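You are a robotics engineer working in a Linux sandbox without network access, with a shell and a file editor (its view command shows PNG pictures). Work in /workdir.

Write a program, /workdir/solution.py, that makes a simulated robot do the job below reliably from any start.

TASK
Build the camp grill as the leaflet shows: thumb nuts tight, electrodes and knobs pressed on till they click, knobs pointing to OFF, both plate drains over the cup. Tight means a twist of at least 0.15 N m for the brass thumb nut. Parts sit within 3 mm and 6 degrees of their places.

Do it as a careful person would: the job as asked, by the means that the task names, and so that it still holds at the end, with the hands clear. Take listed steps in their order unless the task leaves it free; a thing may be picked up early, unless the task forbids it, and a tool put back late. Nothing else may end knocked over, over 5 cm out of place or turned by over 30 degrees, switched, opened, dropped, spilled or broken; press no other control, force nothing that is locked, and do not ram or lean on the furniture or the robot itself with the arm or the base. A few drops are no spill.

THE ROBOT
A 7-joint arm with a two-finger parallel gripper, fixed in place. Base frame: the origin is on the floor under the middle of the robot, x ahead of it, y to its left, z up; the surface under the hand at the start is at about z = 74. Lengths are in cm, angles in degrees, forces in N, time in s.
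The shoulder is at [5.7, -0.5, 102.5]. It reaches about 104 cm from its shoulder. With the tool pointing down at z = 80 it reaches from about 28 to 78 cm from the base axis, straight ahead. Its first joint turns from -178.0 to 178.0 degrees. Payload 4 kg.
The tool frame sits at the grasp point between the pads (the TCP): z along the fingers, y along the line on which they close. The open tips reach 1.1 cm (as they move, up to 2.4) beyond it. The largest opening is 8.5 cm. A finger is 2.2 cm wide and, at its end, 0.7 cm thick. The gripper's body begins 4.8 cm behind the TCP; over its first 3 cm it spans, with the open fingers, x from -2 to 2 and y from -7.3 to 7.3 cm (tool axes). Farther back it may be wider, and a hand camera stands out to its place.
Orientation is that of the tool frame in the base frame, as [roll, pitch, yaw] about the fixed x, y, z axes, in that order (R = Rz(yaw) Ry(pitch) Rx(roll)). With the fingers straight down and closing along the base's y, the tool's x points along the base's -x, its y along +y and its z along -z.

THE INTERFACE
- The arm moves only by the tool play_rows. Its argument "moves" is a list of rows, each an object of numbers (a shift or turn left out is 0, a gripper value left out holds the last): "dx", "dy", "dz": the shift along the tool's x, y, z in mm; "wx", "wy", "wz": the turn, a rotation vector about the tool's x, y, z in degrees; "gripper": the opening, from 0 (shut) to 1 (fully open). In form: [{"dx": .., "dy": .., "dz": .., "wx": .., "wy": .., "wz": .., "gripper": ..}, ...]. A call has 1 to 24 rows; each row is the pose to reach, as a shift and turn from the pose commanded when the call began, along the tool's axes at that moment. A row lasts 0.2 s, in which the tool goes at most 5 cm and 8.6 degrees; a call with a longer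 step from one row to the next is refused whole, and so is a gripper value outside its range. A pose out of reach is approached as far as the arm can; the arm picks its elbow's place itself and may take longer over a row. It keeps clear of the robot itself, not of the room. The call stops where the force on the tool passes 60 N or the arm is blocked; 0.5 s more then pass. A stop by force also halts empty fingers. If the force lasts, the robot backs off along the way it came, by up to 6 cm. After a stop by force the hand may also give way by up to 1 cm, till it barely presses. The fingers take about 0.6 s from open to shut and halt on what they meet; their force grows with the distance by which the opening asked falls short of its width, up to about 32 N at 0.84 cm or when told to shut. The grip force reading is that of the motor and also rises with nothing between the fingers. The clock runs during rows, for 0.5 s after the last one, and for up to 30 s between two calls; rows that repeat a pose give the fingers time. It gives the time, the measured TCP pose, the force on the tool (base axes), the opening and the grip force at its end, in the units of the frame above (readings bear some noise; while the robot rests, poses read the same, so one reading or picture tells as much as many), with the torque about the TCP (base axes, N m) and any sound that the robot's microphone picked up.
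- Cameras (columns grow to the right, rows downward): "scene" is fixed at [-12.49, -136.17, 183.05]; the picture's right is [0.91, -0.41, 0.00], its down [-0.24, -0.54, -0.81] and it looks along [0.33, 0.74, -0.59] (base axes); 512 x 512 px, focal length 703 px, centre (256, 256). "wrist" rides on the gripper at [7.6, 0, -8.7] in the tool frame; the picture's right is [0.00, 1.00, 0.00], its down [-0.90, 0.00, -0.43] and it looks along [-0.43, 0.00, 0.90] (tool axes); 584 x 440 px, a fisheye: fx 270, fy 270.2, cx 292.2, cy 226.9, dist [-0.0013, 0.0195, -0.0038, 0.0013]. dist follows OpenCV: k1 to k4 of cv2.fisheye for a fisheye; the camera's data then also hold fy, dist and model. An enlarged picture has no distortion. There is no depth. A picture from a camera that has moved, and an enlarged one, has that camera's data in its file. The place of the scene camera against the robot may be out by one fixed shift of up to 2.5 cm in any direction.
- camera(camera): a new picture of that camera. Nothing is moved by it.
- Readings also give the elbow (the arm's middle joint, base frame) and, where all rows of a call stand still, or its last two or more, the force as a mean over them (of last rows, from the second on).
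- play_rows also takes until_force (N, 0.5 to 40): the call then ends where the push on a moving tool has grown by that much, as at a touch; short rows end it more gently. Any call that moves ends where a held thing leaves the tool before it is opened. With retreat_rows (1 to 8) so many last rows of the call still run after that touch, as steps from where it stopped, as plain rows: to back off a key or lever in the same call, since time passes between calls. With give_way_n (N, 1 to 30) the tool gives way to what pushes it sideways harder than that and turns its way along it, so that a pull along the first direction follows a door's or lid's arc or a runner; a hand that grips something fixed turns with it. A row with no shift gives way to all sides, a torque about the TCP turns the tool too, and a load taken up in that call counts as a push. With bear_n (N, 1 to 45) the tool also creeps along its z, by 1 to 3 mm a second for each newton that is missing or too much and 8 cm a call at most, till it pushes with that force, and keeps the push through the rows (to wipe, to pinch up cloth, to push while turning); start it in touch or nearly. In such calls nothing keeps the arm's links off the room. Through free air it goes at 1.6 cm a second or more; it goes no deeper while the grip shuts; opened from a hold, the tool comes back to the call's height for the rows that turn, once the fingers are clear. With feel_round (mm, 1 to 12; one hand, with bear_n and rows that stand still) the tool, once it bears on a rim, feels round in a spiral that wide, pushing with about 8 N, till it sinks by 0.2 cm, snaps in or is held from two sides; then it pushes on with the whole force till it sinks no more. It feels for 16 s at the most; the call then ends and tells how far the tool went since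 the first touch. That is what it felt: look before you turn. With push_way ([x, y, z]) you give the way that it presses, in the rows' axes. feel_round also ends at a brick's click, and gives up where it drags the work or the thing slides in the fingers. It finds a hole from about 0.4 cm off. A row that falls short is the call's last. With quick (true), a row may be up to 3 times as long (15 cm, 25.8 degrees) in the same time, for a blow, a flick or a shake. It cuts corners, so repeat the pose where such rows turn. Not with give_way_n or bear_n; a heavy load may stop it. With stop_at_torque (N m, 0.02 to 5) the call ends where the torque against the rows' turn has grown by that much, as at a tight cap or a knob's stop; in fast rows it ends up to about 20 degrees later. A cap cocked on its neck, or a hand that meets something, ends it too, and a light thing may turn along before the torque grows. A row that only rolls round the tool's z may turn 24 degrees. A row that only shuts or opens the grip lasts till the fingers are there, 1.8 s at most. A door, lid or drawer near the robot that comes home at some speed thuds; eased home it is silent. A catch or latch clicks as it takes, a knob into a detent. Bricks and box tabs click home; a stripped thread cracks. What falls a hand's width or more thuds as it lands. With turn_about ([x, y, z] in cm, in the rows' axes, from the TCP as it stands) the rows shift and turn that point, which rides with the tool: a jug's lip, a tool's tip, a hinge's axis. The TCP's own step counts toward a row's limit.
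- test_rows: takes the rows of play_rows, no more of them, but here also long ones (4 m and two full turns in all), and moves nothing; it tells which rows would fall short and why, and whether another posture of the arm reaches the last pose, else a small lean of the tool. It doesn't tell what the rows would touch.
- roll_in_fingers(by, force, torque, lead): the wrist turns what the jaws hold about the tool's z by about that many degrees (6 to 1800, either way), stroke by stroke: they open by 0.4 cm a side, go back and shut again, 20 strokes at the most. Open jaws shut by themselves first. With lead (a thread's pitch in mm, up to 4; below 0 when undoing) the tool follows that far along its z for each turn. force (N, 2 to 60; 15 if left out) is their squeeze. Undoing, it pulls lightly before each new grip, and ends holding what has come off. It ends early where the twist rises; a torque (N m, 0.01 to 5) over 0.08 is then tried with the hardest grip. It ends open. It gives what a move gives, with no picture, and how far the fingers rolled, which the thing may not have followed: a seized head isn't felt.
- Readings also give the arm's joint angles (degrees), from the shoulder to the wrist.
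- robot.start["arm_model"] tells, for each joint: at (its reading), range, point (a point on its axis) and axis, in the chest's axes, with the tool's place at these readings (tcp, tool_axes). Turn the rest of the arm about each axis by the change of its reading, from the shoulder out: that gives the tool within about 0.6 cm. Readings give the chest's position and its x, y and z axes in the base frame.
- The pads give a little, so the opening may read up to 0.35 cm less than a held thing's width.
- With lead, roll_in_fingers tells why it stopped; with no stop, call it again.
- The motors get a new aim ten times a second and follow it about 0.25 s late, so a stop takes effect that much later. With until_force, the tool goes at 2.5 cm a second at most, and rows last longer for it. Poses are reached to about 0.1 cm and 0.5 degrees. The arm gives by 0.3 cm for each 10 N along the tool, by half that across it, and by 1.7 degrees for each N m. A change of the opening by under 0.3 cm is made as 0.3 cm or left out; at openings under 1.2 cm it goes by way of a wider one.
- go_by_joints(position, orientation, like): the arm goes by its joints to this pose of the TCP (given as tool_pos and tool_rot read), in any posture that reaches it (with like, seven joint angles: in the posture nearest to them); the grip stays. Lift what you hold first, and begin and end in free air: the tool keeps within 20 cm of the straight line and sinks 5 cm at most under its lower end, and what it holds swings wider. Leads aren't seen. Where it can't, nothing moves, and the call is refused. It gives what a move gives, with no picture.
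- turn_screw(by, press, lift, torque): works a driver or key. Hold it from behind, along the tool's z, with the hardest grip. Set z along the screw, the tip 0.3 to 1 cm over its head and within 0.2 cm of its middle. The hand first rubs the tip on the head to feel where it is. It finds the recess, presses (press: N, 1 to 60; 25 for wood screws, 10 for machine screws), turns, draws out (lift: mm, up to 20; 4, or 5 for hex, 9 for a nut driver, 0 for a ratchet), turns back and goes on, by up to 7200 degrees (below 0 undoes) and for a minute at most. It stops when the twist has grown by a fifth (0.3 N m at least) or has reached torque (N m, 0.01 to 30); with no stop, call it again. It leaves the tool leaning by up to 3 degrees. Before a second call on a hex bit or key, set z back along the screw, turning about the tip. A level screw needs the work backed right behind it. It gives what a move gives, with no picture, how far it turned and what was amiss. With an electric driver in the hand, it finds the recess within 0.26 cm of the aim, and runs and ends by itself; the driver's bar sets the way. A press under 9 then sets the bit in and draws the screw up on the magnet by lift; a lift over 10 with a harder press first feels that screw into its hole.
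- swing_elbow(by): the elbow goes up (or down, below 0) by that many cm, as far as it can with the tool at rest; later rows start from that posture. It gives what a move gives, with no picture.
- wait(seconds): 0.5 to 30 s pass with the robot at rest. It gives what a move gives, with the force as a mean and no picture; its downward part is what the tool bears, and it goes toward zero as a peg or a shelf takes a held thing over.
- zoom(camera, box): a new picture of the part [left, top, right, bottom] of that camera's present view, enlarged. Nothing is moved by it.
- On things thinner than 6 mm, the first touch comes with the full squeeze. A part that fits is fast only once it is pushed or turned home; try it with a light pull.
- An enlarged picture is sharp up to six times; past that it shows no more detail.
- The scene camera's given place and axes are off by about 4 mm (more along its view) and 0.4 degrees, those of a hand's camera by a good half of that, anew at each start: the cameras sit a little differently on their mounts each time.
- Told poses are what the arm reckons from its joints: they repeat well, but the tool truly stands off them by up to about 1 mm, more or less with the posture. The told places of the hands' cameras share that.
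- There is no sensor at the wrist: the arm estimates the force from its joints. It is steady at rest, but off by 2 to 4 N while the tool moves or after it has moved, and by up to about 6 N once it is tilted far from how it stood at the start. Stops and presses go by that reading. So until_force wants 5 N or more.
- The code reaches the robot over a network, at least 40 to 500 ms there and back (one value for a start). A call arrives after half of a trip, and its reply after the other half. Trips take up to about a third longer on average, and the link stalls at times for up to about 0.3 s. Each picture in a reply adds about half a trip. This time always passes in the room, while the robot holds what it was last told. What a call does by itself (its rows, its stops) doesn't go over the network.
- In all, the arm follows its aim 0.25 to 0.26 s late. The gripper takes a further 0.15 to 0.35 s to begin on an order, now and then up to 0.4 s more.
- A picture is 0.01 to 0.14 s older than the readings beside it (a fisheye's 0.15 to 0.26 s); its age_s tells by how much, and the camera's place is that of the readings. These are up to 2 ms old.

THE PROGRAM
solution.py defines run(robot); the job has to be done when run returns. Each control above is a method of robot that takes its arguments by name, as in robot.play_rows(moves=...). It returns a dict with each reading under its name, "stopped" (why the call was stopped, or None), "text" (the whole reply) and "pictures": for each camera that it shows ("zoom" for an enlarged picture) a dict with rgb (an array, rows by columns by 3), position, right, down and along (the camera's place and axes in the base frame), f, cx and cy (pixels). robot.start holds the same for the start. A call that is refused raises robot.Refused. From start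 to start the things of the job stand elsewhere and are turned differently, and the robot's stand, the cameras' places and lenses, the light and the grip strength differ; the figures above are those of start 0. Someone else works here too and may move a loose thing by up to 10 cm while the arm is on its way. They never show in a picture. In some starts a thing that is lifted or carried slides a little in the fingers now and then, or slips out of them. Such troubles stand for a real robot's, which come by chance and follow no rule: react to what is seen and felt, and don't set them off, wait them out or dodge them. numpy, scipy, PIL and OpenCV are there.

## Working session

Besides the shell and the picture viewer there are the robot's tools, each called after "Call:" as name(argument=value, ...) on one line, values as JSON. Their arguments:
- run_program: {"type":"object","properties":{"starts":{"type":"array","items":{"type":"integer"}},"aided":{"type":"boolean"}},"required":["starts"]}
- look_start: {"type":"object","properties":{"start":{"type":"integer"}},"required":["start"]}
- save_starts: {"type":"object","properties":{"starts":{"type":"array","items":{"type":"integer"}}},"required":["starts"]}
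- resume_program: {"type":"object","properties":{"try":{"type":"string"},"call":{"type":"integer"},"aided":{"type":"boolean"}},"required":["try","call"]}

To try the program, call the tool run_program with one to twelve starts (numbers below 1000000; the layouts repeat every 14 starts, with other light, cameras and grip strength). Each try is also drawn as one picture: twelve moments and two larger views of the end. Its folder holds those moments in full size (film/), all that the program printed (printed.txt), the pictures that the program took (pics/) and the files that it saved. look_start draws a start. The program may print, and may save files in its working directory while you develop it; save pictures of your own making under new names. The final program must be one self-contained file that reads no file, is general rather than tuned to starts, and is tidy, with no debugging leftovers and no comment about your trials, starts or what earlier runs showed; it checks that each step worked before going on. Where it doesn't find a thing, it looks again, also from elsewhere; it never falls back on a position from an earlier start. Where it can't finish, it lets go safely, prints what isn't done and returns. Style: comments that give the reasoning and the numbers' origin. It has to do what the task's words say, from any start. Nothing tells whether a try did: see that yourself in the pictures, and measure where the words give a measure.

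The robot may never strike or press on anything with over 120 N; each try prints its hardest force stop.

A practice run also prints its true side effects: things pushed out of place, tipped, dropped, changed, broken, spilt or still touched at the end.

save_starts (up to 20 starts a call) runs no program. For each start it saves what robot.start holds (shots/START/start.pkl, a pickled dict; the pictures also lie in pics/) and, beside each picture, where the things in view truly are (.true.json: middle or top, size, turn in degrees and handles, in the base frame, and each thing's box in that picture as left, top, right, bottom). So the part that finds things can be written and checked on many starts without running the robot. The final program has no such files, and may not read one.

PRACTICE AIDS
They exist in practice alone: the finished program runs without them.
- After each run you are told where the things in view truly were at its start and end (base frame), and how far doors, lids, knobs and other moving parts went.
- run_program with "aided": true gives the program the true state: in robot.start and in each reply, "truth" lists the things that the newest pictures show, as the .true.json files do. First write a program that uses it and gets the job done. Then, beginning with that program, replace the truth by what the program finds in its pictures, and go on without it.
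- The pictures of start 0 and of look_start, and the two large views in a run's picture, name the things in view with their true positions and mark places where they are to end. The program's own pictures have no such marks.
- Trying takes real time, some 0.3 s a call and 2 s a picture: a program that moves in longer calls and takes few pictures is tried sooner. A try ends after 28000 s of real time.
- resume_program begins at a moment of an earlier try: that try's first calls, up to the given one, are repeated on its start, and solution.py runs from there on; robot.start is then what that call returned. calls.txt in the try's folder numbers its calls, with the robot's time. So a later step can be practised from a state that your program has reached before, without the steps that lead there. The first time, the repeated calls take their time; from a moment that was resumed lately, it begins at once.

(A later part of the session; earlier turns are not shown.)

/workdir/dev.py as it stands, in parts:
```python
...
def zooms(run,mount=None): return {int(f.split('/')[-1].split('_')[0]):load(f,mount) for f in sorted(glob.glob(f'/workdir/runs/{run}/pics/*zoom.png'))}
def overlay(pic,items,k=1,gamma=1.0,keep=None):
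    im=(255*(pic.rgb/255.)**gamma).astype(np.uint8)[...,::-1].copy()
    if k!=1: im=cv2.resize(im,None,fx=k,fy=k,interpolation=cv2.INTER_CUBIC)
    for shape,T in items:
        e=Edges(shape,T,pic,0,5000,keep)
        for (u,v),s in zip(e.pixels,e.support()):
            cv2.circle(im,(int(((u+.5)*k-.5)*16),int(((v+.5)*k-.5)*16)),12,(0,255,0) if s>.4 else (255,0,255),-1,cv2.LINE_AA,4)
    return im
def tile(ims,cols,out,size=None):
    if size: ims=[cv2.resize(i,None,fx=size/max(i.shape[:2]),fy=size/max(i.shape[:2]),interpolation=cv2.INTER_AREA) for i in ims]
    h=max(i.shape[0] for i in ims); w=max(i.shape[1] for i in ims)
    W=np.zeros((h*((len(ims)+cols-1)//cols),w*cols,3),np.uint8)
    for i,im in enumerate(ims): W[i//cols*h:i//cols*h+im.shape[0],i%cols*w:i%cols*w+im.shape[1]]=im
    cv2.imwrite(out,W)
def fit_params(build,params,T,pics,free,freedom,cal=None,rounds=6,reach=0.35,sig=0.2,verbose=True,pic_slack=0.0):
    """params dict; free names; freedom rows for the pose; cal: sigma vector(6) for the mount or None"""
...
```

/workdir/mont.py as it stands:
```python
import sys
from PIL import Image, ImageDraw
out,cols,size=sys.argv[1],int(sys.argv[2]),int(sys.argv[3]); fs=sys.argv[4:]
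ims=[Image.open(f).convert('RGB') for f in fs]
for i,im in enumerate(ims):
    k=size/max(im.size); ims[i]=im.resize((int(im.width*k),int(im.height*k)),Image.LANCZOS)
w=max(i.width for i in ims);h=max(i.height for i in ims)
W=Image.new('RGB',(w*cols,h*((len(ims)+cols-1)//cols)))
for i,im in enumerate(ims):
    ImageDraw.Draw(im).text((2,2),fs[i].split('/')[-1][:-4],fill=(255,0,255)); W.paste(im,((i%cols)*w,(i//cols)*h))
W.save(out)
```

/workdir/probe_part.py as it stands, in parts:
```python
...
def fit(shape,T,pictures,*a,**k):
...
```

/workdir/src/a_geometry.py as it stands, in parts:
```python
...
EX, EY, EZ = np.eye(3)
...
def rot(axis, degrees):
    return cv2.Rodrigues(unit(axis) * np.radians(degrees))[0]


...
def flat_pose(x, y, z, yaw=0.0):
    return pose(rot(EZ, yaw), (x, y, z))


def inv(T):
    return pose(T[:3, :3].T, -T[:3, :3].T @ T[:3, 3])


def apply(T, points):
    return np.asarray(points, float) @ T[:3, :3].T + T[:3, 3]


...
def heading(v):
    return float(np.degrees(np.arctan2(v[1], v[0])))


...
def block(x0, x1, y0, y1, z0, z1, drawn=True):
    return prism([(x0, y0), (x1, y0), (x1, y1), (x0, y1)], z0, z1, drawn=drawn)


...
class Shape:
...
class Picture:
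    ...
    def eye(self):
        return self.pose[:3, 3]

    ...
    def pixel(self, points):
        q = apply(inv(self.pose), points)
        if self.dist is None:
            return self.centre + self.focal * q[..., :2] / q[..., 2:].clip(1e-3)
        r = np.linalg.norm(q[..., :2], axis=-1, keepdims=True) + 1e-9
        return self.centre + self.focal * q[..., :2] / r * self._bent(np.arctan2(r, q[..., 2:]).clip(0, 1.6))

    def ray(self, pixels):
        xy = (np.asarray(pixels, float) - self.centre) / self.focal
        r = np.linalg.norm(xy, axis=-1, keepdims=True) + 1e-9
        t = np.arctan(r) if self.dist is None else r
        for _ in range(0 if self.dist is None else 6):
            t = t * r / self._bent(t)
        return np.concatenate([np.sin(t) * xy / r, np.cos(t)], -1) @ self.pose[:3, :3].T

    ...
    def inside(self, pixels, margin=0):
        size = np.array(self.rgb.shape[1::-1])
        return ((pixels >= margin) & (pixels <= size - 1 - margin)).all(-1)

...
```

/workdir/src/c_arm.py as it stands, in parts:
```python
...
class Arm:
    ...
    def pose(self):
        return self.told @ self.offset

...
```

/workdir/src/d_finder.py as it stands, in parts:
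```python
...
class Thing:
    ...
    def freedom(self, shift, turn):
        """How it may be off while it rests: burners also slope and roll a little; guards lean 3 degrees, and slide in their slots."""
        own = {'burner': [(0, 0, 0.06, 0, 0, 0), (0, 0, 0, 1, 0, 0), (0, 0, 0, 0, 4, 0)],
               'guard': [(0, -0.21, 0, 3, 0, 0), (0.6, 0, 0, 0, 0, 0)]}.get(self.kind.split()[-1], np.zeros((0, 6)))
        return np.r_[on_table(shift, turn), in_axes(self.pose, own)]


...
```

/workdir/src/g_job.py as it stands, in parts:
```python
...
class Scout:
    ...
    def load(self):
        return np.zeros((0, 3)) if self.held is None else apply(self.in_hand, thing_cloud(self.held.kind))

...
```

View /tmp/m.png

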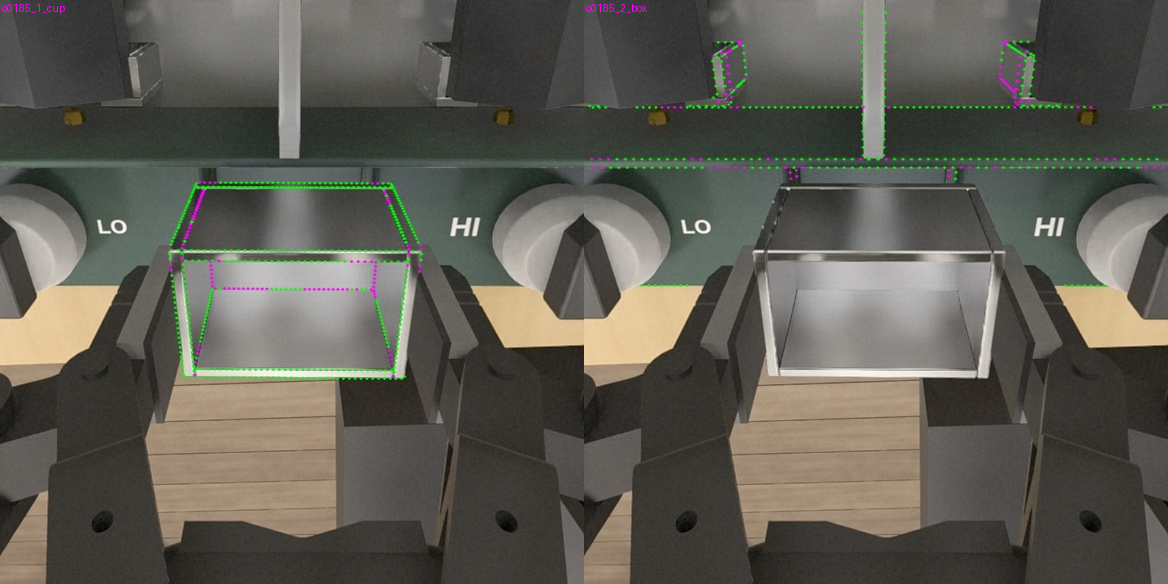

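```bash
cd /workdir/runs/025_start31 && awk -F'[][]' '$2>=186 && $2<491' log.txt | grep "aim\|landed" | cut -c1-48 | paste - - | sed 's/ (-\?0\...[^)]*) *(\?[^\t]*\t/ /' | cut -c1-90; grep -i -n "cup" ../016_start2/printed.txt | cut -c1-200 | head; ls ../006_start2/pics | wc -l
```

```text
[186] aim (0 0) [188] landed 0.58 (-0.00 -0.00) t 394.40 z 82.46
[192] aim (0 0) [194] landed 3.34 (-0.00 -0.00) t 401.30 z 85.29
[198] aim [200] landed 3.43 (-0.06 -0.02) t 407.80 z 85.36
[204] aim [206] landed 0.56 (-0.06 0.02) t 416.40 z 82.47 
[210] aim [212] landed 3.39 (0.05 -0.01) t 423.40 z 85.34 
[216] aim [218] landed 1.44 (-0.02 0.07) t 431.50 z 83.39 
[222] aim [224] landed 3.42 (-0.06 0.06) t 438.30 z 85.35 
[228] aim [230] landed 3.42 (-0.01 0.04) t 444.70 z 85.35 
[234] aim [236] landed 3.41 (0.03 -0.01) t 451.00 z 85.34 
[240] aim [242] landed 1.47 (0.02 -0.01) t 459.10 z 83.38 
[246] aim [248] landed 1.44 (-0.06 0.01) t 467.70 z 83.37 
[252] aim [254] landed 0.51 (0.02 0.02) t 477.20 z 82.45 F
[258] aim [260] landed 1.48 (-0.02 -0.01) t 486.00 z 83.39
[264] aim [266] landed 1.49 (-0.05 -0.01) t 494.40 z 83.40
[297] aim (0 0) [299] landed 0.58 (0.01 0.04) t 552.50 z 82.47 F
[303] aim (0 0) [306] landed 0.51 (-0.02 0.05) t 563.60 z 82.48 
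[310] aim [312] landed 3.45 (0.05 -0.05) t 570.70 z 85.38 
[316] aim [318] landed 0.51 (-0.03 0.03) t 579.40 z 82.46 
[322] aim [324] landed 0.55 (-0.02 0.07) t 588.80 z 82.48 
[328] aim [330] landed 1.46 (0.01 0.10) t 597.60 z 83.41 F
[334] aim [336] landed 3.41 (-0.02 -0.00) t 604.40 z 85.34
[340] aim [342] landed 3.40 (0.00 0.03) t 610.90 z 85.35 F
[346] aim [348] landed 3.43 (0.04 0.00) t 617.50 z 85.35 F
[352] aim [354] landed 3.42 (0.00 -0.03) t 623.70 z 85.35 
[358] aim [361] landed 0.52 (-0.03 -0.07) t 634.00 z 82.46
[365] aim [367] landed 0.51 (0.01 0.02) t 643.60 z 82.45 F
[371] aim [373] landed 1.47 (-0.01 0.00) t 652.30 z 83.41 
[377] aim [379] landed 1.49 (-0.06 0.02) t 660.90 z 83.42 
[410] aim (0 0) [412] landed 0.50 (-0.07 0.03) t 719.00 z 82.41 
[416] aim (0 0) [418] landed 0.53 (-0.06 0.08) t 728.20 z 82.41 
[422] aim [424] landed 3.41 (-0.02 -0.02) t 735.10 z 85.32
[428] aim [430] landed 0.50 (-0.03 0.07) t 744.00 z 82.40 
[434] aim [436] landed 1.47 (-0.03 -0.02) t 752.80 z 83.38
[440] aim [442] landed 1.47 (-0.01 0.04) t 761.30 z 83.36 
[446] aim [448] landed 3.42 (0.01 -0.01) t 768.30 z 85.32 
[452] aim [454] landed 3.44 (-0.04 0.04) t 774.60 z 85.33 
[458] aim [460] landed 3.42 (-0.00 -0.03) t 780.90 z 85.32
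[464] aim [466] landed 1.45 (-0.01 0.01) t 788.80 z 83.36 
[470] aim [472] landed 1.48 (0.03 -0.01) t 797.30 z 83.36 
[476] aim [478] landed 0.51 (-0.00 0.04) t 806.60 z 82.40 
[482] aim [484] landed 1.49 (0.04 -0.03) t 815.20 z 83.37 
[488] aim [490] landed 3.41 (0.04 0.05) t 822.40 z 85.31 F
116:[266] take cup 0 (65.57 68.05 78.30 0.00 0.00 -46.52) -> (14.43 34.86 81.30 0.00 0.00 -10.90)
117:[268] inspect cup (0.11 3.82) 0.60
74
```

```bash
cd /workdir && python3 - <<'E'
import json,glob
for f in sorted(glob.glob('shots/0/pics/*.true.json'))+sorted(glob.glob('start0/pics/*.json')):
    d=json.load(open(f)); print(f, type(d), (list(d.keys()) if isinstance(d,dict) else len(d)))
d=json.load(open(sorted(glob.glob('shots/0/pics/*.true.json'))[0]))
for t in (d if isinstance(d,list) else d.get('things',d)):
    if 'cup' in str(t) or 'fire box' in str(t): print(t)
E
ls runs/006_start2/pics | grep png | head -50 | tr '\n' ' '; ls pics
```

```text
shots/0/pics/000_scene.true.json <class 'dict'> ['time_s', 'things']
shots/0/pics/000_wrist.true.json <class 'dict'> ['time_s', 'things']
start0/pics/000_scene.json <class 'dict'> ['position', 'right', 'down', 'along', 'f', 'cx', 'cy', 'age_s']
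start0/pics/000_wrist.json <class 'dict'> ['position', 'right', 'down', 'along', 'f', 'cx', 'cy', 'fy', 'dist', 'model', 'age_s']
{'name': 'green fire box', 'centre': [43.0, 5.0, 77.7], 'size': [33.1, 25.0, 7.5], 'yaw': -90.0, 'tilt': 0, 'foot_top_z': [74.0, 81.5], 'box': [171, 198, 301, 300]}
{'name': 'drip cup', 'centre': [30.3, 54.8, 75.8], 'size': [5.6, 3.8, 3.6], 'yaw': 116.0, 'tilt': 0, 'foot_top_z': [74.0, 77.6], 'box': [125, 167, 147, 187]}
000_scene.png 000_wrist.png 005_wrist.png 006_zoom.png 007_zoom.png 008_zoom.png 009_zoom.png 013_wrist.png 014_zoom.png 015_zoom.png 016_zoom.png 017_zoom.png 021_wrist.png 022_zoom.png 023_zoom.png 024_zoom.png 025_zoom.png 029_wrist.png 030_zoom.png 031_zoom.png 032_zoom.png 033_zoom.png 037_wrist.png 038_zoom.png 039_zoom.png 040_zoom.png 041_zoom.png 045_wrist.png 046_zoom.png 047_zoom.png 048_zoom.png 049_zoom.png 053_wrist.png 054_zoom.png 055_zoom.png 056_zoom.png 057_zoom.png all_scene0.png
all_scene1.png
all_wrist0.png
all_wrist1.png
leaf1.png
leaf2.png
m1.png
m2.png
m3.png
m4.png
mapA.png
mapB.png
```

View /workdir/runs/025_start31/film.png

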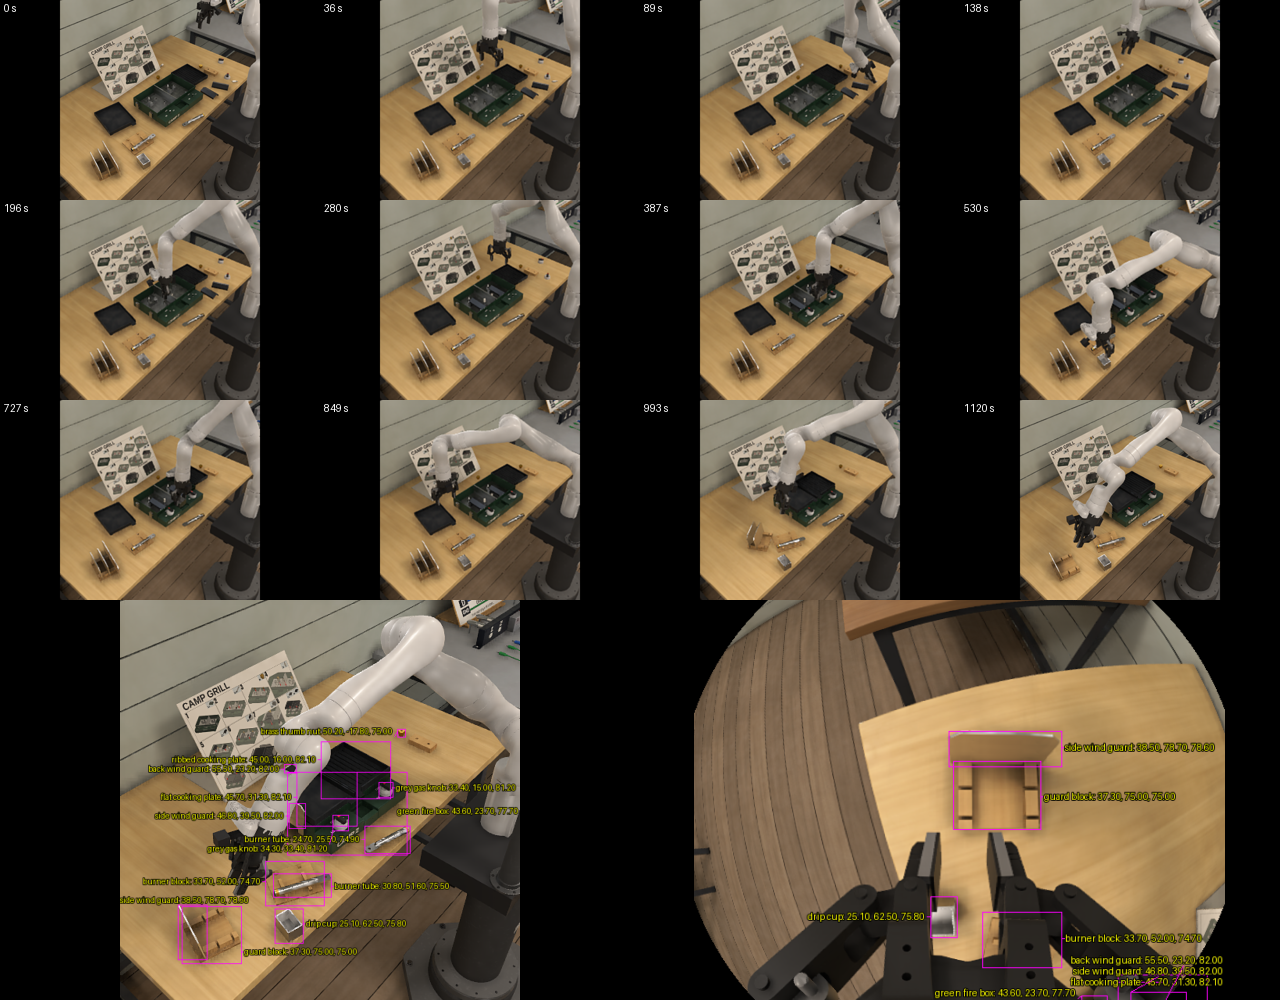

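```bash
cd /workdir && python3 mont.py /tmp/m.png 7 180 runs/006_start2/pics/0[0-5]*_zoom.png; python3 - <<'E'
from PIL import Image
im=Image.open('/workdir/pics/leaf2.png'); print(im.size)
E
```

```text
(1752, 1168)
```

View /tmp/m.png

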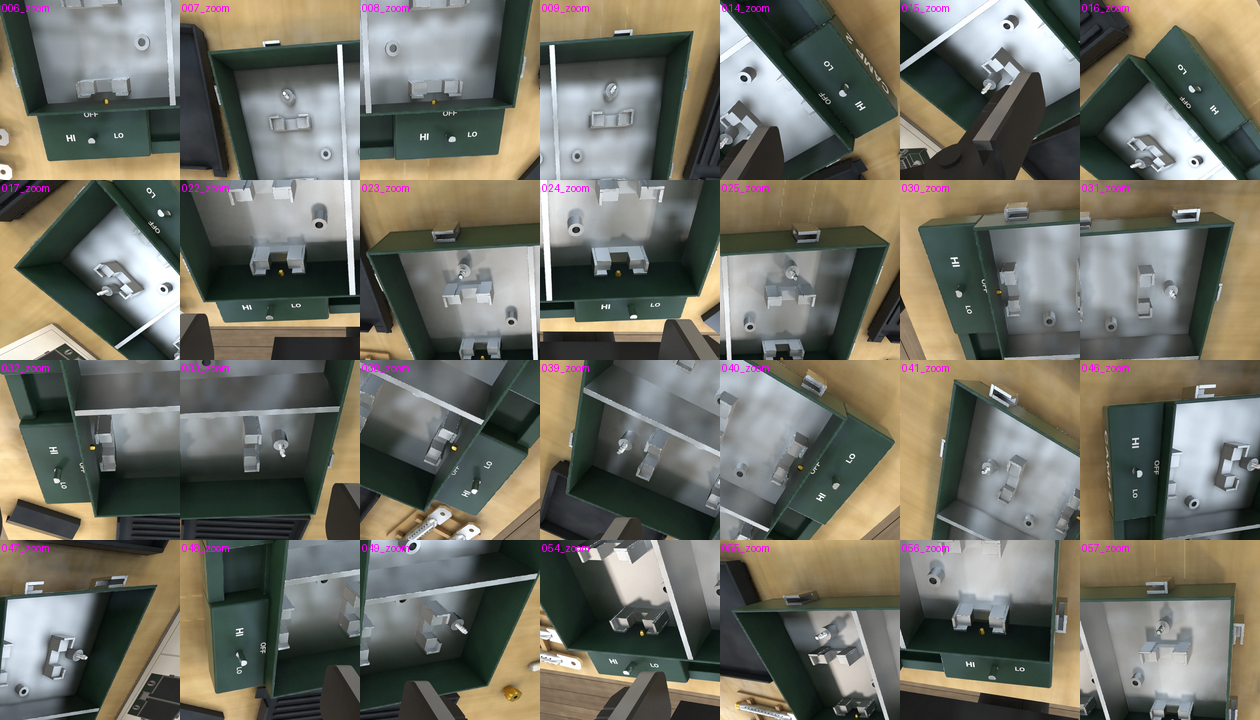

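```bash
cd /workdir && python3 - <<'E'
import cv2,numpy as np
D='runs/006_start2/pics/'
def crop(n,x0,y0,x1,y1):
    im=cv2.imread(D+n+'_zoom.png'); h,w=im.shape[:2]
    c=im[int(y0*h):int(y1*h),int(x0*w):int(x1*w)]
    c=(255*np.clip(c/255.*2.2,0,1)**.75).astype(np.uint8)
    return cv2.resize(c,(420,420),interpolation=cv2.INTER_CUBIC)
a=[crop('032',0,0,.45,.45),crop('040',0,.55,.45,1),crop('048',.1,0,.55,.45),crop('038',.58,.08,1,.5),crop('016',.58,.5,1,.92),crop('056',0,.5,.4,.9)]
cv2.imwrite('/tmp/m.png',np.vstack([np.hstack(a[:3]),np.hstack(a[3:])]))
E
```

```text
(no output)
```

View /tmp/m.png

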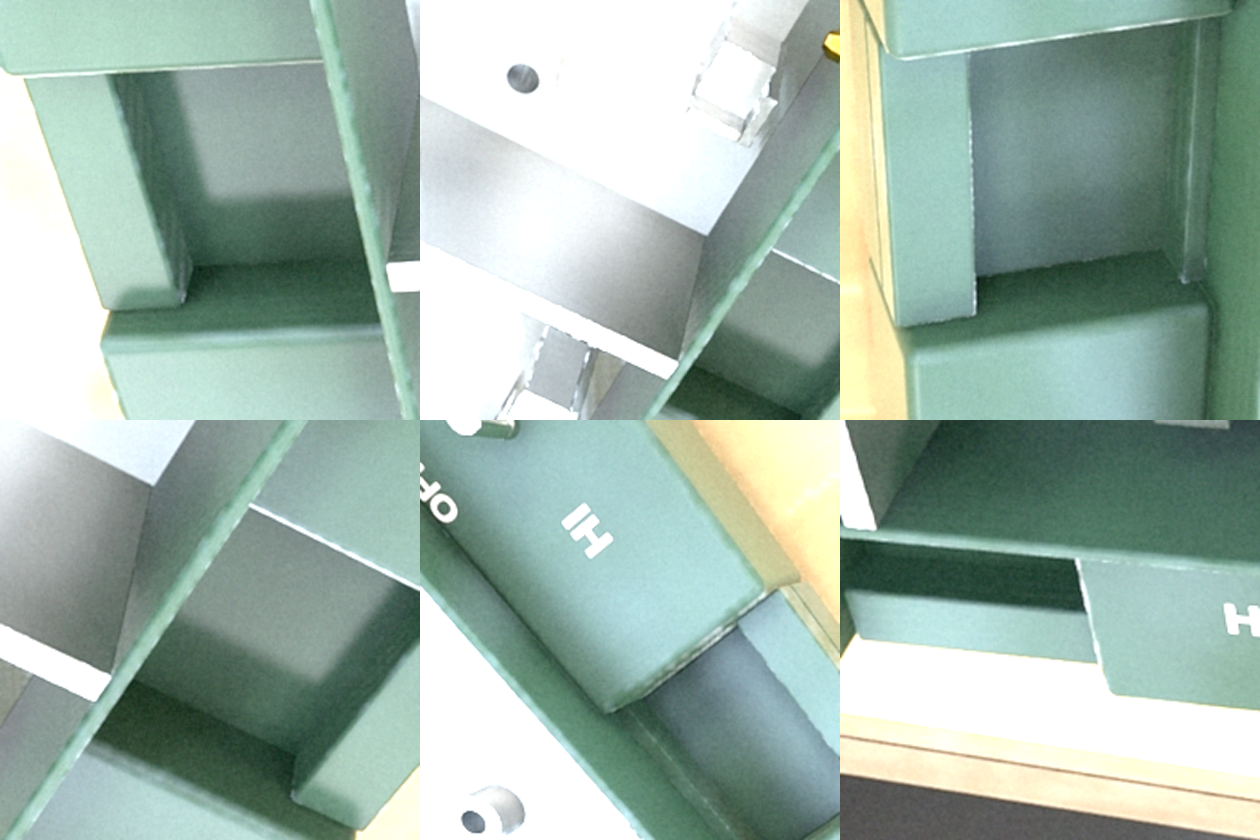

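```bash
cd /workdir && cat dev.py; sed -n 1,200p mbox.py | cut -c1-220 | tail -30
```

```text
import json, sys, os, glob, pickle
sys.path.insert(0,'/workdir/src')
for _f in sorted(glob.glob('/workdir/src/[a-y]_*.py')): exec(compile(open(_f).read(),_f,'exec'))
np.set_printoptions(precision=3,suppress=True,linewidth=170)
def load(path,mount=None):
    path=path[:-4] if path.endswith('.png') else path
    p=json.load(open(path+'.json')); p['rgb']=cv2.imread(path+'.png')[...,::-1].copy(); return Picture(p,mount)
def zooms(run,mount=None): return {int(f.split('/')[-1].split('_')[0]):load(f,mount) for f in sorted(glob.glob(f'/workdir/runs/{run}/pics/*zoom.png'))}
def overlay(pic,items,k=1,gamma=1.0,keep=None):
    im=(255*(pic.rgb/255.)**gamma).astype(np.uint8)[...,::-1].copy()
    if k!=1: im=cv2.resize(im,None,fx=k,fy=k,interpolation=cv2.INTER_CUBIC)
    for shape,T in items:
        e=Edges(shape,T,pic,0,5000,keep)
        for (u,v),s in zip(e.pixels,e.support()):
            cv2.circle(im,(int(((u+.5)*k-.5)*16),int(((v+.5)*k-.5)*16)),12,(0,255,0) if s>.4 else (255,0,255),-1,cv2.LINE_AA,4)
    return im
def tile(ims,cols,out,size=None):
    if size: ims=[cv2.resize(i,None,fx=size/max(i.shape[:2]),fy=size/max(i.shape[:2]),interpolation=cv2.INTER_AREA) for i in ims]
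    h=max(i.shape[0] for i in ims); w=max(i.shape[1] for i in ims)
    W=np.zeros((h*((len(ims)+cols-1)//cols),w*cols,3),np.uint8)
    for i,im in enumerate(ims): W[i//cols*h:i//cols*h+im.shape[0],i%cols*w:i%cols*w+im.shape[1]]=im
    cv2.imwrite(out,W)
def fit_params(build,params,T,pics,free,freedom,cal=None,rounds=6,reach=0.35,sig=0.2,verbose=True,pic_slack=0.0):
    """params dict; free names; freedom rows for the pose; cal: sigma vector(6) for the mount or None"""
    params=dict(params); freedom=np.asarray(freedom,float).reshape(-1,6); mount=pics[0].mount.copy()
    n=len(free); m=len(freedom); c=0 if cal is None else 6
    spread=np.r_[np.full(n,sig),np.ones(m),cal if c else []]; so_far=np.zeros(len(spread))
    for it in range(rounds):
        S=build(params); D=[(build({**params,k:params[k]+0.01},S.counts).points-S.points)/0.01 for k in free]
        pivot=apply(T,S.middle)
        found=[Edges(S,T,p,reach,1500) for p in pics]; found=[e for e in found if len(e.index)]
        Js=[]
        for e in found:
            J=[np.array([((d[e.index]@T[:3,:3].T)*e.pull).sum(1) for d in D]).reshape(n,len(e.index)).T, e.motion(pivot)@freedom.T]
            if c:
                C=e.picture.pose; M=-e.motion(C[:3,3]); J.append(np.c_[M[:,:3]@C[:3,:3],M[:,3:]@C[:3,:3]])
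            Js.append(np.concatenate(J,1))
        w=max(1.3,reach*found[0].scale*0.6*0.6**it)
        step,cov=settle(found,Js,spread,0*spread,so_far*0.3,(w,w,w*.8,w*.8,max(1.2,w*.7)))
        so_far+=step
        for k,s in zip(free,step): params[k]+=s
        T=moved(T,step[n:n+m]@freedom,pivot)
        if c:
            mount=mount@moved(np.eye(4),step[-6:],np.zeros(3))
            for p in pics: p.mount=mount
        if verbose: print(it,round(w,1),round(support(found),3),end=' | ')
    sd=np.sqrt(np.diag(cov))
    if verbose:
        print(); print(', '.join(f'{k}={params[k]:.3f}({s:.3f})' for k,s in zip(free,sd)))
        print('pose',T[:3,3],heading(T[:3,0]),rotvec(T),'mount',mount[:3,3],rotvec(mount))
    return params,T,mount
def rec(L):
    f=glob.glob(f'/workdir/runs/0[01][09]_start{L+14}/rec.pkl')[0]
    R,start=pickle.load(open(f,'rb')); return R,start
def survey(L):
    R,start=rec(L); pics=[]
    for r in R:
        if r[0]=='survey':
            p=Picture(r[1]); p.blockers=[(hand_shape(8.5),r[2],.15)]; pics.append(p)
    return pics,start
 bx=7.75,sy=7.8,pr=0.7,pz=3.7,sr=0.25,sz=5.3,ex=3.0,ey=0.1,er=0.72,eh=0.35,ez=3.45,kx=9.3,ky=-9.6,kr=0.32,kz=7.0,kf=0.2,
 f0=-3.6,f1=-4.8,b0=3.7,b1=5.0,ni=0.95,nz=2.9,so=2.7,sh=4.2,fi=2.5,fh=5.0,ft=0.25,fx=1.3,
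 c0=15.6,c1=15.85,c2=16.4,c3=16.7,cz=6.0,czl=2.8,ca=-3.5,cb=-1.3,cc=6.8,cd=9.0,ct=0.25,cx0=7.2,cx1=9.3)
def build(p,counts=None):
    g=type('g',(),p); S=[];M=[]
    S+=[block(-g.W,g.W,g.yf,g.yb,g.z0,g.fl),block(-g.W,g.W,g.yf,g.yf+g.t,g.fl,g.H),block(-g.W,g.W,g.yb-g.t,g.yb,g.fl,g.H),block(-g.div,g.div,g.yf+g.t,g.yb-g.t,g.fl,g.dh)]
    S+=[block(-g.rx,g.rx,g.ry,g.yf,g.z0,g.rz),block(-g.rx,g.rx,g.dy,g.ry,g.z0,g.rlz)]
    for s in (-1,1):
        S+=[block(s*(g.W-g.t),s*g.W,g.yf,g.yb,g.fl,g.H),block(s*g.rx,s*g.W,g.dy,g.yf,g.z0,g.dz)]
        S+=[lathe([(g.pr,g.fl),(g.pr,g.pz)],s*g.bx,g.sy),lathe([(g.sr,g.pz),(g.sr,g.sz)],s*g.bx,g.sy,count=16),lathe([(g.er,g.fl),(g.er,g.ez)],s*g.ex,g.ey),lathe([(g.kr,g.dz),(g.kr,g.kz)],s*g.kx,g.ky,count=16)]
        M+=[mark(circle(s*g.ex,g.ey,g.ez,g.eh,16),EZ)]
        for a,b,d in ((g.f0,g.f1,-1),(g.b0,g.b1,1)):
            x=s*g.bx
            S+=[block(x-g.ni,x+g.ni,a,b,g.fl,g.nz)]
            for u in (-1,1):
                S+=[block(x+u*g.ni,x+u*g.so,a,b,g.fl,g.sh),block(x+u*g.fi,x+u*g.so,a,b+d*g.ft,g.sh,g.fh),block(x+u*g.fx,x+u*g.fi,b,b+d*g.ft,g.sh,g.fh)]
        for a,b,d in ((g.ca,g.cb,1),(g.cd,g.cc,-1)):
            S+=[block(s*g.W,s*g.c1,a+d*g.ct,b,g.czl,g.cz),block(s*g.c2,s*g.c3,a+d*g.ct,b,g.czl,g.cz),block(s*g.W,s*g.c3,a,a+d*g.ct,g.czl,g.cz)]
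        o=g.yb-g.W
        S+=[block(s*g.cx0,s*(g.cx1-g.ct),g.yb,g.c1+o,g.czl,g.cz),block(s*g.cx0,s*(g.cx1-g.ct),g.c2+o,g.c3+o,g.czl,g.cz),block(s*(g.cx1-g.ct),s*g.cx1,g.yb,g.c3+o,g.czl,g.cz)]
    return Shape(S,M,0.25,counts)
if __name__=='__main__':
    Z=zooms('006_start2'); pics=[v for k,v in Z.items() if k not in (14,15,16,17)]+[Z[14],Z[16]]
    T=flat_pose(48.1,9.2,74,-87)
    p,T,m=fit_params(build,P0,T,pics,[],on_table(.2,.5),cal=[.3,.3,.3,.4,.4,.4],rounds=5,reach=0.6)
    free=[k for k in P0 if k not in ('H','kf','c0','yb')]
    p,T,m=fit_params(build,P0,T,pics,free,np.diag([.2,.2,.2,0,0,.5])[[0,1,2,5]],cal=[.3,.3,.3,.4,.4,.4],rounds=7,reach=0.25)
    pickle.dump((p,T,m),open('box_fit.pkl','wb'))
    S=build(p)
    tile([overlay(Z[k],[(S,T)],1.5,0.7) for k in (22,23,30,40)],2,'pics/m1.png')
```

```bash
cd /workdir && cat > /tmp/rc.py <<'E'
import sys; sys.path.insert(0,'/workdir')
from dev import *
p,T,m=pickle.load(open('box_fit.pkl','rb')); print({k:round(v,2) for k,v in p.items() if k in('rx','ry','rz','rlz','dy','yf','dz','z0','H','fl','W')},T[:3,3])
Z=zooms('006_start2',m)
def loc(k,u,v,x0,y0,x1,y1,z=None):
    h,w=Z[k].rgb.shape[:2]
    px=np.array([int(x0*w)+(u+.5)/420*(int(x1*w)-int(x0*w))-.5,int(y0*h)+(v+.5)/420*(int(y1*h)-int(y0*h))-.5])
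    d=inv(T)[:3,:3]@Z[k].ray(px); e=apply(inv(T),Z[k].eye)
    return e,d
def show(n,e,d):
    print(n,'eye',e.round(1),[ (z,(e+d*(z-e[2])/d[2])[:2].round(2).tolist()) for z in (1.7,2.13,3,4,4.56,5.32)])
A=(0,0,.45,.45); C=(.1,0,.55,.45); D=(.58,.08,1,.5)
show('032 floor front corner',*loc(32,193,266,*A))
show('032 lip inner top corner',*loc(32,184,302,*A))
show('032 lip outer top corner',*loc(32,107,308,*A))
show('038 floor front corner',*loc(38,298,756-420,*D))
show('038 lip inner top corner',*loc(38,294,797-420,*D))
show('048 floor back corner',*loc(48,1164-840,251,*C))
show('048 ledge front top corner',*loc(48,1183-840,281,*C))
show('048 ledge back top corner',*loc(48,1204-840,281,*C))
show('048 lip inner top corner',*loc(48,975-840,315,*C))
show('048 deck back corner',*loc(48,1203-840,310,*C))
show('048 deck front corner',*loc(48,912-840,343,*C))
E
python3 /tmp/rc.py
```

```text
{'W': np.float64(15.5), 'yf': np.float64(-6.29), 'H': 7.5, 'fl': np.float64(2.14), 'z0': np.float64(1.63), 'dy': np.float64(-12.29), 'dz': np.float64(5.32), 'rx': np.float64(2.9), 'ry': np.float64(-10.31), 'rz': np.float64(3.36), 'rlz': np.float64(4.56)} [48.029  9.152 73.793]
032 floor front corner eye [-20.5   0.3  32.2] [(1.7, [4.24, -11.43]), (2.13, [3.89, -11.27]), (3, [3.19, -10.93]), (4, [2.38, -10.55]), (4.56, [1.92, -10.33]), (5.32, [1.31, -10.04])]
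032 lip inner top corner eye [-20.5   0.3  32.2] [(1.7, [5.19, -11.84]), (2.13, [4.83, -11.67]), (3, [4.1, -11.32]), (4, [3.26, -10.93]), (4.56, [2.78, -10.71]), (5.32, [2.15, -10.4])]
032 lip outer top corner eye [-20.5   0.3  32.2] [(1.7, [5.25, -13.48]), (2.13, [4.89, -13.29]), (3, [4.16, -12.9]), (4, [3.31, -12.45]), (4.56, [2.84, -12.19]), (5.32, [2.2, -11.85])]
038 floor front corner eye [20.6  0.1 32.3] [(1.7, [-4.26, -11.49]), (2.13, [-3.91, -11.33]), (3, [-3.2, -11.0]), (4, [-2.39, -10.63]), (4.56, [-1.94, -10.42]), (5.32, [-1.32, -10.13])]
038 lip inner top corner eye [20.6  0.1 32.3] [(1.7, [-5.26, -11.97]), (2.13, [-4.9, -11.8]), (3, [-4.16, -11.46]), (4, [-3.32, -11.06]), (4.56, [-2.84, -10.84]), (5.32, [-2.2, -10.55])]
048 floor back corner eye [-15.7 -16.6  30.4] [(1.7, [4.13, -6.05]), (2.13, [3.83, -6.21]), (3, [3.23, -6.54]), (4, [2.54, -6.9]), (4.56, [2.15, -7.11]), (5.32, [1.62, -7.39])]
048 ledge front top corner eye [-15.7 -16.6  30.4] [(1.7, [4.96, -5.6]), (2.13, [4.65, -5.77]), (3, [4.02, -6.1]), (4, [3.3, -6.49]), (4.56, [2.9, -6.7]), (5.32, [2.35, -6.99])]
048 ledge back top corner eye [-15.7 -16.6  30.4] [(1.7, [5.05, -5.13]), (2.13, [4.74, -5.3]), (3, [4.11, -5.65]), (4, [3.38, -6.06]), (4.56, [2.98, -6.28]), (5.32, [2.43, -6.59])]
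048 lip inner top corner eye [-15.7 -16.6  30.4] [(1.7, [4.97, -10.11]), (2.13, [4.66, -10.21]), (3, [4.04, -10.41]), (4, [3.32, -10.64]), (4.56, [2.91, -10.77]), (5.32, [2.36, -10.94])]
048 deck back corner eye [-15.7 -16.6  30.4] [(1.7, [5.8, -5.11]), (2.13, [5.48, -5.28]), (3, [4.82, -5.63]), (4, [4.07, -6.03]), (4.56, [3.65, -6.26]), (5.32, [3.08, -6.57])]
048 deck front corner eye [-15.7 -16.6  30.4] [(1.7, [5.43, -11.48]), (2.13, [5.11, -11.55]), (3, [4.47, -11.71]), (4, [3.73, -11.89]), (4.56, [3.32, -11.99]), (5.32, [2.76, -12.13])]
```

```bash
cd /workdir && python3 - <<'E'
import json,glob,numpy as np
names=set()
for L in range(14):
    th={}
    for f in sorted(glob.glob(f'shots/{L}/pics/*.true.json')):
        for t in json.load(open(f))['things']:
            th[(t['name'],tuple(t['centre']))]=t; names.add(t['name'])
    out=[(t['name'],t['centre'],t['size'],t['yaw']) for t in th.values() if 'burner' in t['name'] and t['centre'][2]!=74.9]
    print(L,out)
print(names)
E
grep -h -o "burner block middle [^;]*" -r runs/*/printed.txt | head -3; python3 mont.py /tmp/m.png 3 420 runs/024_start28/o0030_1_burner.jpg runs/024_start30/$(ls runs/024_start30 | grep burner | head -1) runs/024_start28/pics/026[0-3]_zoom.png runs/024_start28/pics/26[0-4]_zoom.png 2>&1 | tail -1; ls runs/024_start28/pics | sed -n 60,100p | tr '\n' ' '
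```

```text
0 [('burner tube', [38.5, 33.6, 75.5], [2.2, 14.2, 1.8], -176.0)]
1 [('burner tube', [13.1, 42.8, 75.5], [2.2, 14.2, 1.8], -145.0), ('burner tube', [17.1, 45.7, 75.5], [2.2, 14.2, 1.8], -145.0)]
2 [('burner tube', [32.4, 37.8, 75.5], [2.2, 14.2, 1.8], 172.0), ('burner tube', [37.4, 37.1, 75.5], [2.2, 14.2, 1.8], 172.0)]
3 [('burner tube', [33.8, 53.9, 75.5], [2.2, 14.2, 1.8], 173.0)]
4 [('burner tube', [29.0, 40.8, 75.5], [2.2, 14.2, 1.8], 177.0), ('burner tube', [34.0, 40.5, 75.5], [2.2, 14.2, 1.8], 177.0)]
5 [('burner tube', [12.2, 41.0, 75.5], [2.2, 14.2, 1.8], -141.0), ('burner tube', [16.0, 44.2, 75.5], [2.2, 14.2, 1.8], -141.0)]
6 [('burner tube', [44.7, 20.0, 75.5], [2.2, 14.2, 1.8], 180.0)]
7 []
8 [('burner tube', [38.9, 30.8, 75.5], [2.2, 14.2, 1.8], -172.0)]
9 [('burner tube', [41.6, 33.2, 75.5], [2.2, 14.2, 1.8], 155.0), ('burner tube', [46.1, 31.0, 75.5], [2.2, 14.2, 1.8], 155.0)]
10 [('burner tube', [33.8, 30.0, 75.5], [2.2, 14.2, 1.8], -175.0)]
11 [('burner tube', [37.3, 47.4, 75.5], [2.2, 14.2, 1.8], -173.0)]
12 [('burner tube', [28.8, 50.8, 75.5], [2.2, 14.2, 1.8], -172.0)]
13 []
{'side wind guard', 'brass thumb nut', 'back wind guard', 'ribbed cooking plate', 'burner tube', 'drip cup', 'flat cooking plate', 'heat tent', 'spark electrode', 'green fire box', 'grey gas knob'}
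FileNotFoundError: [Errno 2] No such file or directory: 'runs/024_start28/pics/026[0-3]_zoom.png'
290_zoom.png 292_zoom.json 292_zoom.png 303_zoom.json 303_zoom.png 305_zoom.json 305_zoom.png 307_zoom.json 307_zoom.png 309_zoom.json 309_zoom.png 313_zoom.json 313_zoom.png 316_zoom.json 316_zoom.png 318_zoom.json 318_zoom.png 320_zoom.json 320_zoom.png 324_zoom.json 324_zoom.png 326_zoom.json 326_zoom.png 328_zoom.json 328_zoom.png 331_wrist.json 331_wrist.png 333_wrist.json 333_wrist.png 335_wrist.json 335_wrist.png 338_wrist.json 338_wrist.png 340_wrist.json 340_wrist.png 342_wrist.json 342_wrist.png 344_wrist.json 344_wrist.png 346_wrist.json 346_wrist.png 
```

```bash
cd /workdir && ls runs/024_start28/pics | grep "^2[5-7].*png" | tr '\n' ' '; python3 mont.py /tmp/m.png 3 420 runs/024_start28/o0030_1_burner.jpg runs/024_start30/$(ls runs/024_start30 | grep burner | head -1) $(ls runs/024_start28/pics/2[67]*_zoom.png | sed -n 4,7p)
```

```text
276_zoom.png 278_zoom.png 
```

View /tmp/m.png

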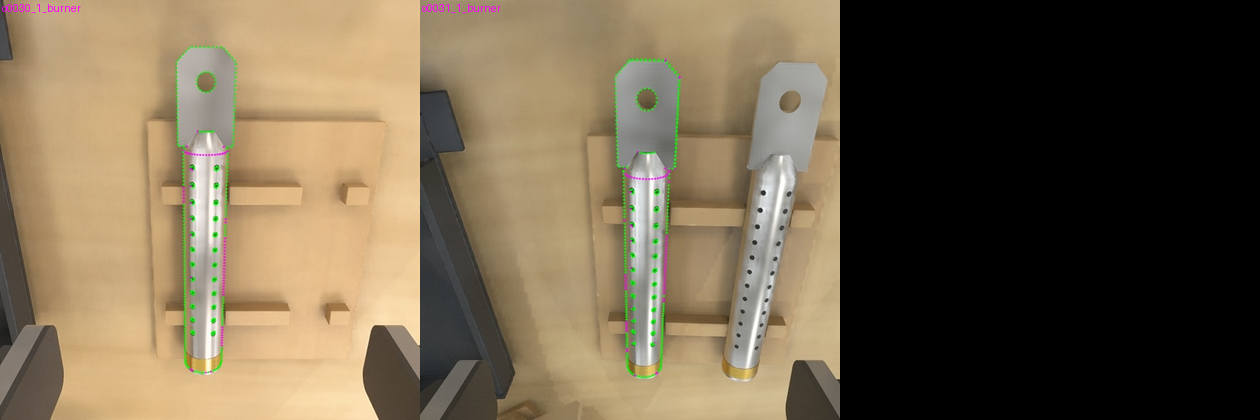

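View /workdir/runs/025_start29/film.png

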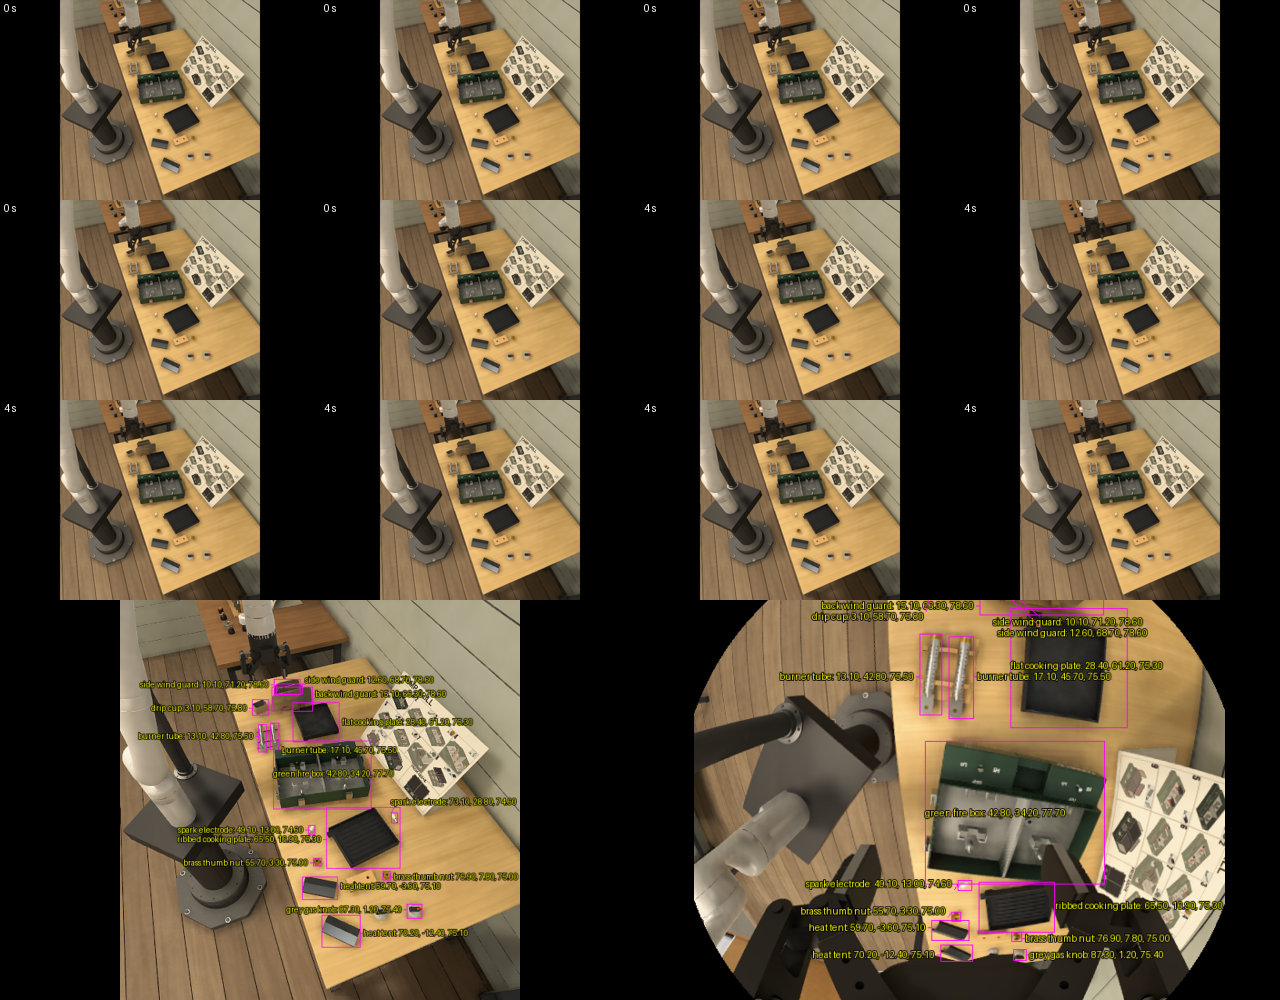

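```bash
cd /workdir && grep -h "go_by" runs/025_start31/replies.txt | head -16 | cut -c1-190 | sed 's/F (.*w / /'; grep -rl "no way there" runs/*/printed.txt
```

```text
[1] go_by_joints 0 {} 5.20 (45.07 -15.51 110.05) (179.90 -0.10 -91.70)  8.51 J (-21 15 1 79 0 86 -70) ()
[2] go_by_joints 0 {} 9.60 (36.34 -22.91 107.01) (-180.00 0.00 -37.10)  8.51 J (-38 10 -1 91 0 79 0) ()
[4] go_by_joints 0 {} 12.10 (55.16 -16.92 107.00) (-180.00 -24.90 -18.90)  8.51 J (-20 12 -1 94 0 49 0) ()
[6] go_by_joints 0 {} 14.60 (43.96 -0.67 106.98) (179.90 -0.30 -0.90)  8.51 J (-1 10 0 92 0 79 0) ()
[8] go_by_joints 0 {} 17.10 (55.67 15.25 107.00) (-180.00 -24.90 16.90)  8.51 J (16 12 -2 94 1 49 0) ()
[10] go_by_joints 0 {} 19.60 (37.08 21.78 107.01) (179.90 -0.20 35.00)  8.51 J (34 10 -1 91 0 79 0) ()
[12] go_by_joints 0 {} 22.20 (37.23 41.55 106.95) (-179.80 -24.90 53.00)  8.51 J (49 12 -4 94 1 49 -1) ()
[14] go_by_joints 0 {} 24.70 (18.30 35.92 107.04) (179.90 0.00 70.90)  8.51 J (68 10 -3 91 1 79 -1) ()
[16] go_by_joints 0 {} 27.20 (6.85 52.00 106.95) (-179.90 -24.70 89.00)  8.51 J (86 12 -4 94 1 50 -1) ()
[18] go_by_joints 0 {} 35.90 (43.06 24.23 102.65) (179.90 -0.20 -87.70)  8.51 J (34 20 1 86 0 74 -120) ()
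[20] go_by_joints 0 {} 43.00 (33.48 17.24 103.00) (-179.80 -25.10 31.90)  8.51 J (32 -13 0 126 0 42 0) ()
[22] go_by_joints 0 {} 50.00 (43.93 23.07 102.66) (179.80 0.10 152.10)  8.51 J (30 20 -2 86 1 74 120) ()
[24] go_by_joints 0 {} 57.10 (42.41 22.88 102.63) (-179.80 0.00 32.20)  8.51 J (32 18 0 89 0 73 0) ()
[28] go_by_joints 0 {} 74.10 (46.77 25.60 104.22) (-179.80 0.10 32.20)  3.00 J (32 24 0 76 0 80 0) ()
runs/025_start29/printed.txt
```

```bash
cd /workdir && cat > /tmp/cr.py <<'E'
import sys; sys.path.insert(0,'/workdir')
from dev import *
p,T,m=pickle.load(open('box_fit.pkl','rb'))
Z=zooms('007_start2',m)
mid=np.array([34.9,37.45,75])
ks=[k for k,v in Z.items() if v.inside(v.pixel(mid[None]),60)[0]]
print(ks,[Z[k].eye.round(0) for k in ks])
B=[]
for c in ((32.4,37.8),(37.4,37.1)):
    t=Thing('burner',flat_pose(*c,73.85+1.5,172)@pose(rot(EX,4)))
    t.pose,s=fit(t.shape,t.pose,[Z[k] for k in ks],t.freedom(.4,2)); print(t.pose[:3,3],heading(t.pose[:3,0]),s); B.append(t)
P0=dict(w=5,y0=-6.9,y1=5,h=.5,ra=-4.7,rb=1.7,rt=.4,rh=1.5,ro=4.4,si=1.55,so=3.45)
def build(p,counts=None):
    g=type('g',(),p)
    S=[block(-g.w,g.w,g.y0,g.y1,0,g.h)]
    for y in (g.ra,g.rb): S+=[block(a,b,y-g.rt,y+g.rt,g.h,g.rh) for a,b in ((-g.ro,-g.so),(-g.si,g.si),(g.so,g.ro))]
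    return Shape(S,(),.2,counts)
C=flat_pose(*((B[0].pose+B[1].pose)/2)[:2,3],73.8,heading(B[0].pose[:3,0]))
pics=[Z[k] for k in ks]
for q in pics: q.blockers=[(b.shape,b.pose,.05) for b in B]
import dev
_s=dev.settle
def st(*a,**k): return _s(*a,**k),np.eye(len(a[2]))
dev.settle=st
p,C,_=fit_params(build,P0,C,pics,list(P0),np.diag([.1,0,0,0,0,.5])[[0,5]],rounds=7,reach=.6,sig=.4)
tile([overlay(q,[(build(p),C)],1,.8) for q in pics[:3]],3,'/tmp/m.png',420)
E
python3 /tmp/cr.py
```

```text
[7, 13, 15, 19, 20, 21, 25, 26, 27, 31] [array([ 35.,  37., 101.]), array([17., 37., 94.]), array([17., 37., 94.]), array([35., 56., 93.]), array([35., 56., 93.]), array([35., 56., 93.]), array([35., 19., 94.]), array([35., 19., 94.]), array([35., 19., 94.]), array([50., 37., 96.])]
[32.583 37.693 75.282] 172.05516921549108 0.6484931040850952
[37.543 36.989 75.287] 172.02890767660423 0.642934750779848
0 11.2 0.151 | 1 6.7 0.368 | 2 4.0 0.5 | 3 2.4 0.539 | 4 1.4 0.55 | 5 1.3 0.555 | 6 1.3 0.556 | 
w=4.999(1.000), y0=-7.684(1.000), y1=4.361(1.000), h=0.542(1.000), ra=-4.669(1.000), rb=1.358(1.000), rt=0.396(1.000), rh=1.350(1.000), ro=4.402(1.000), si=1.555(1.000), so=3.471(1.000)
pose [34.995 37.341 73.8  ] 171.9941222399569 [  0.      0.    171.994] mount [-0.005 -0.097  0.262] [-0.225 -0.086  0.082]
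```

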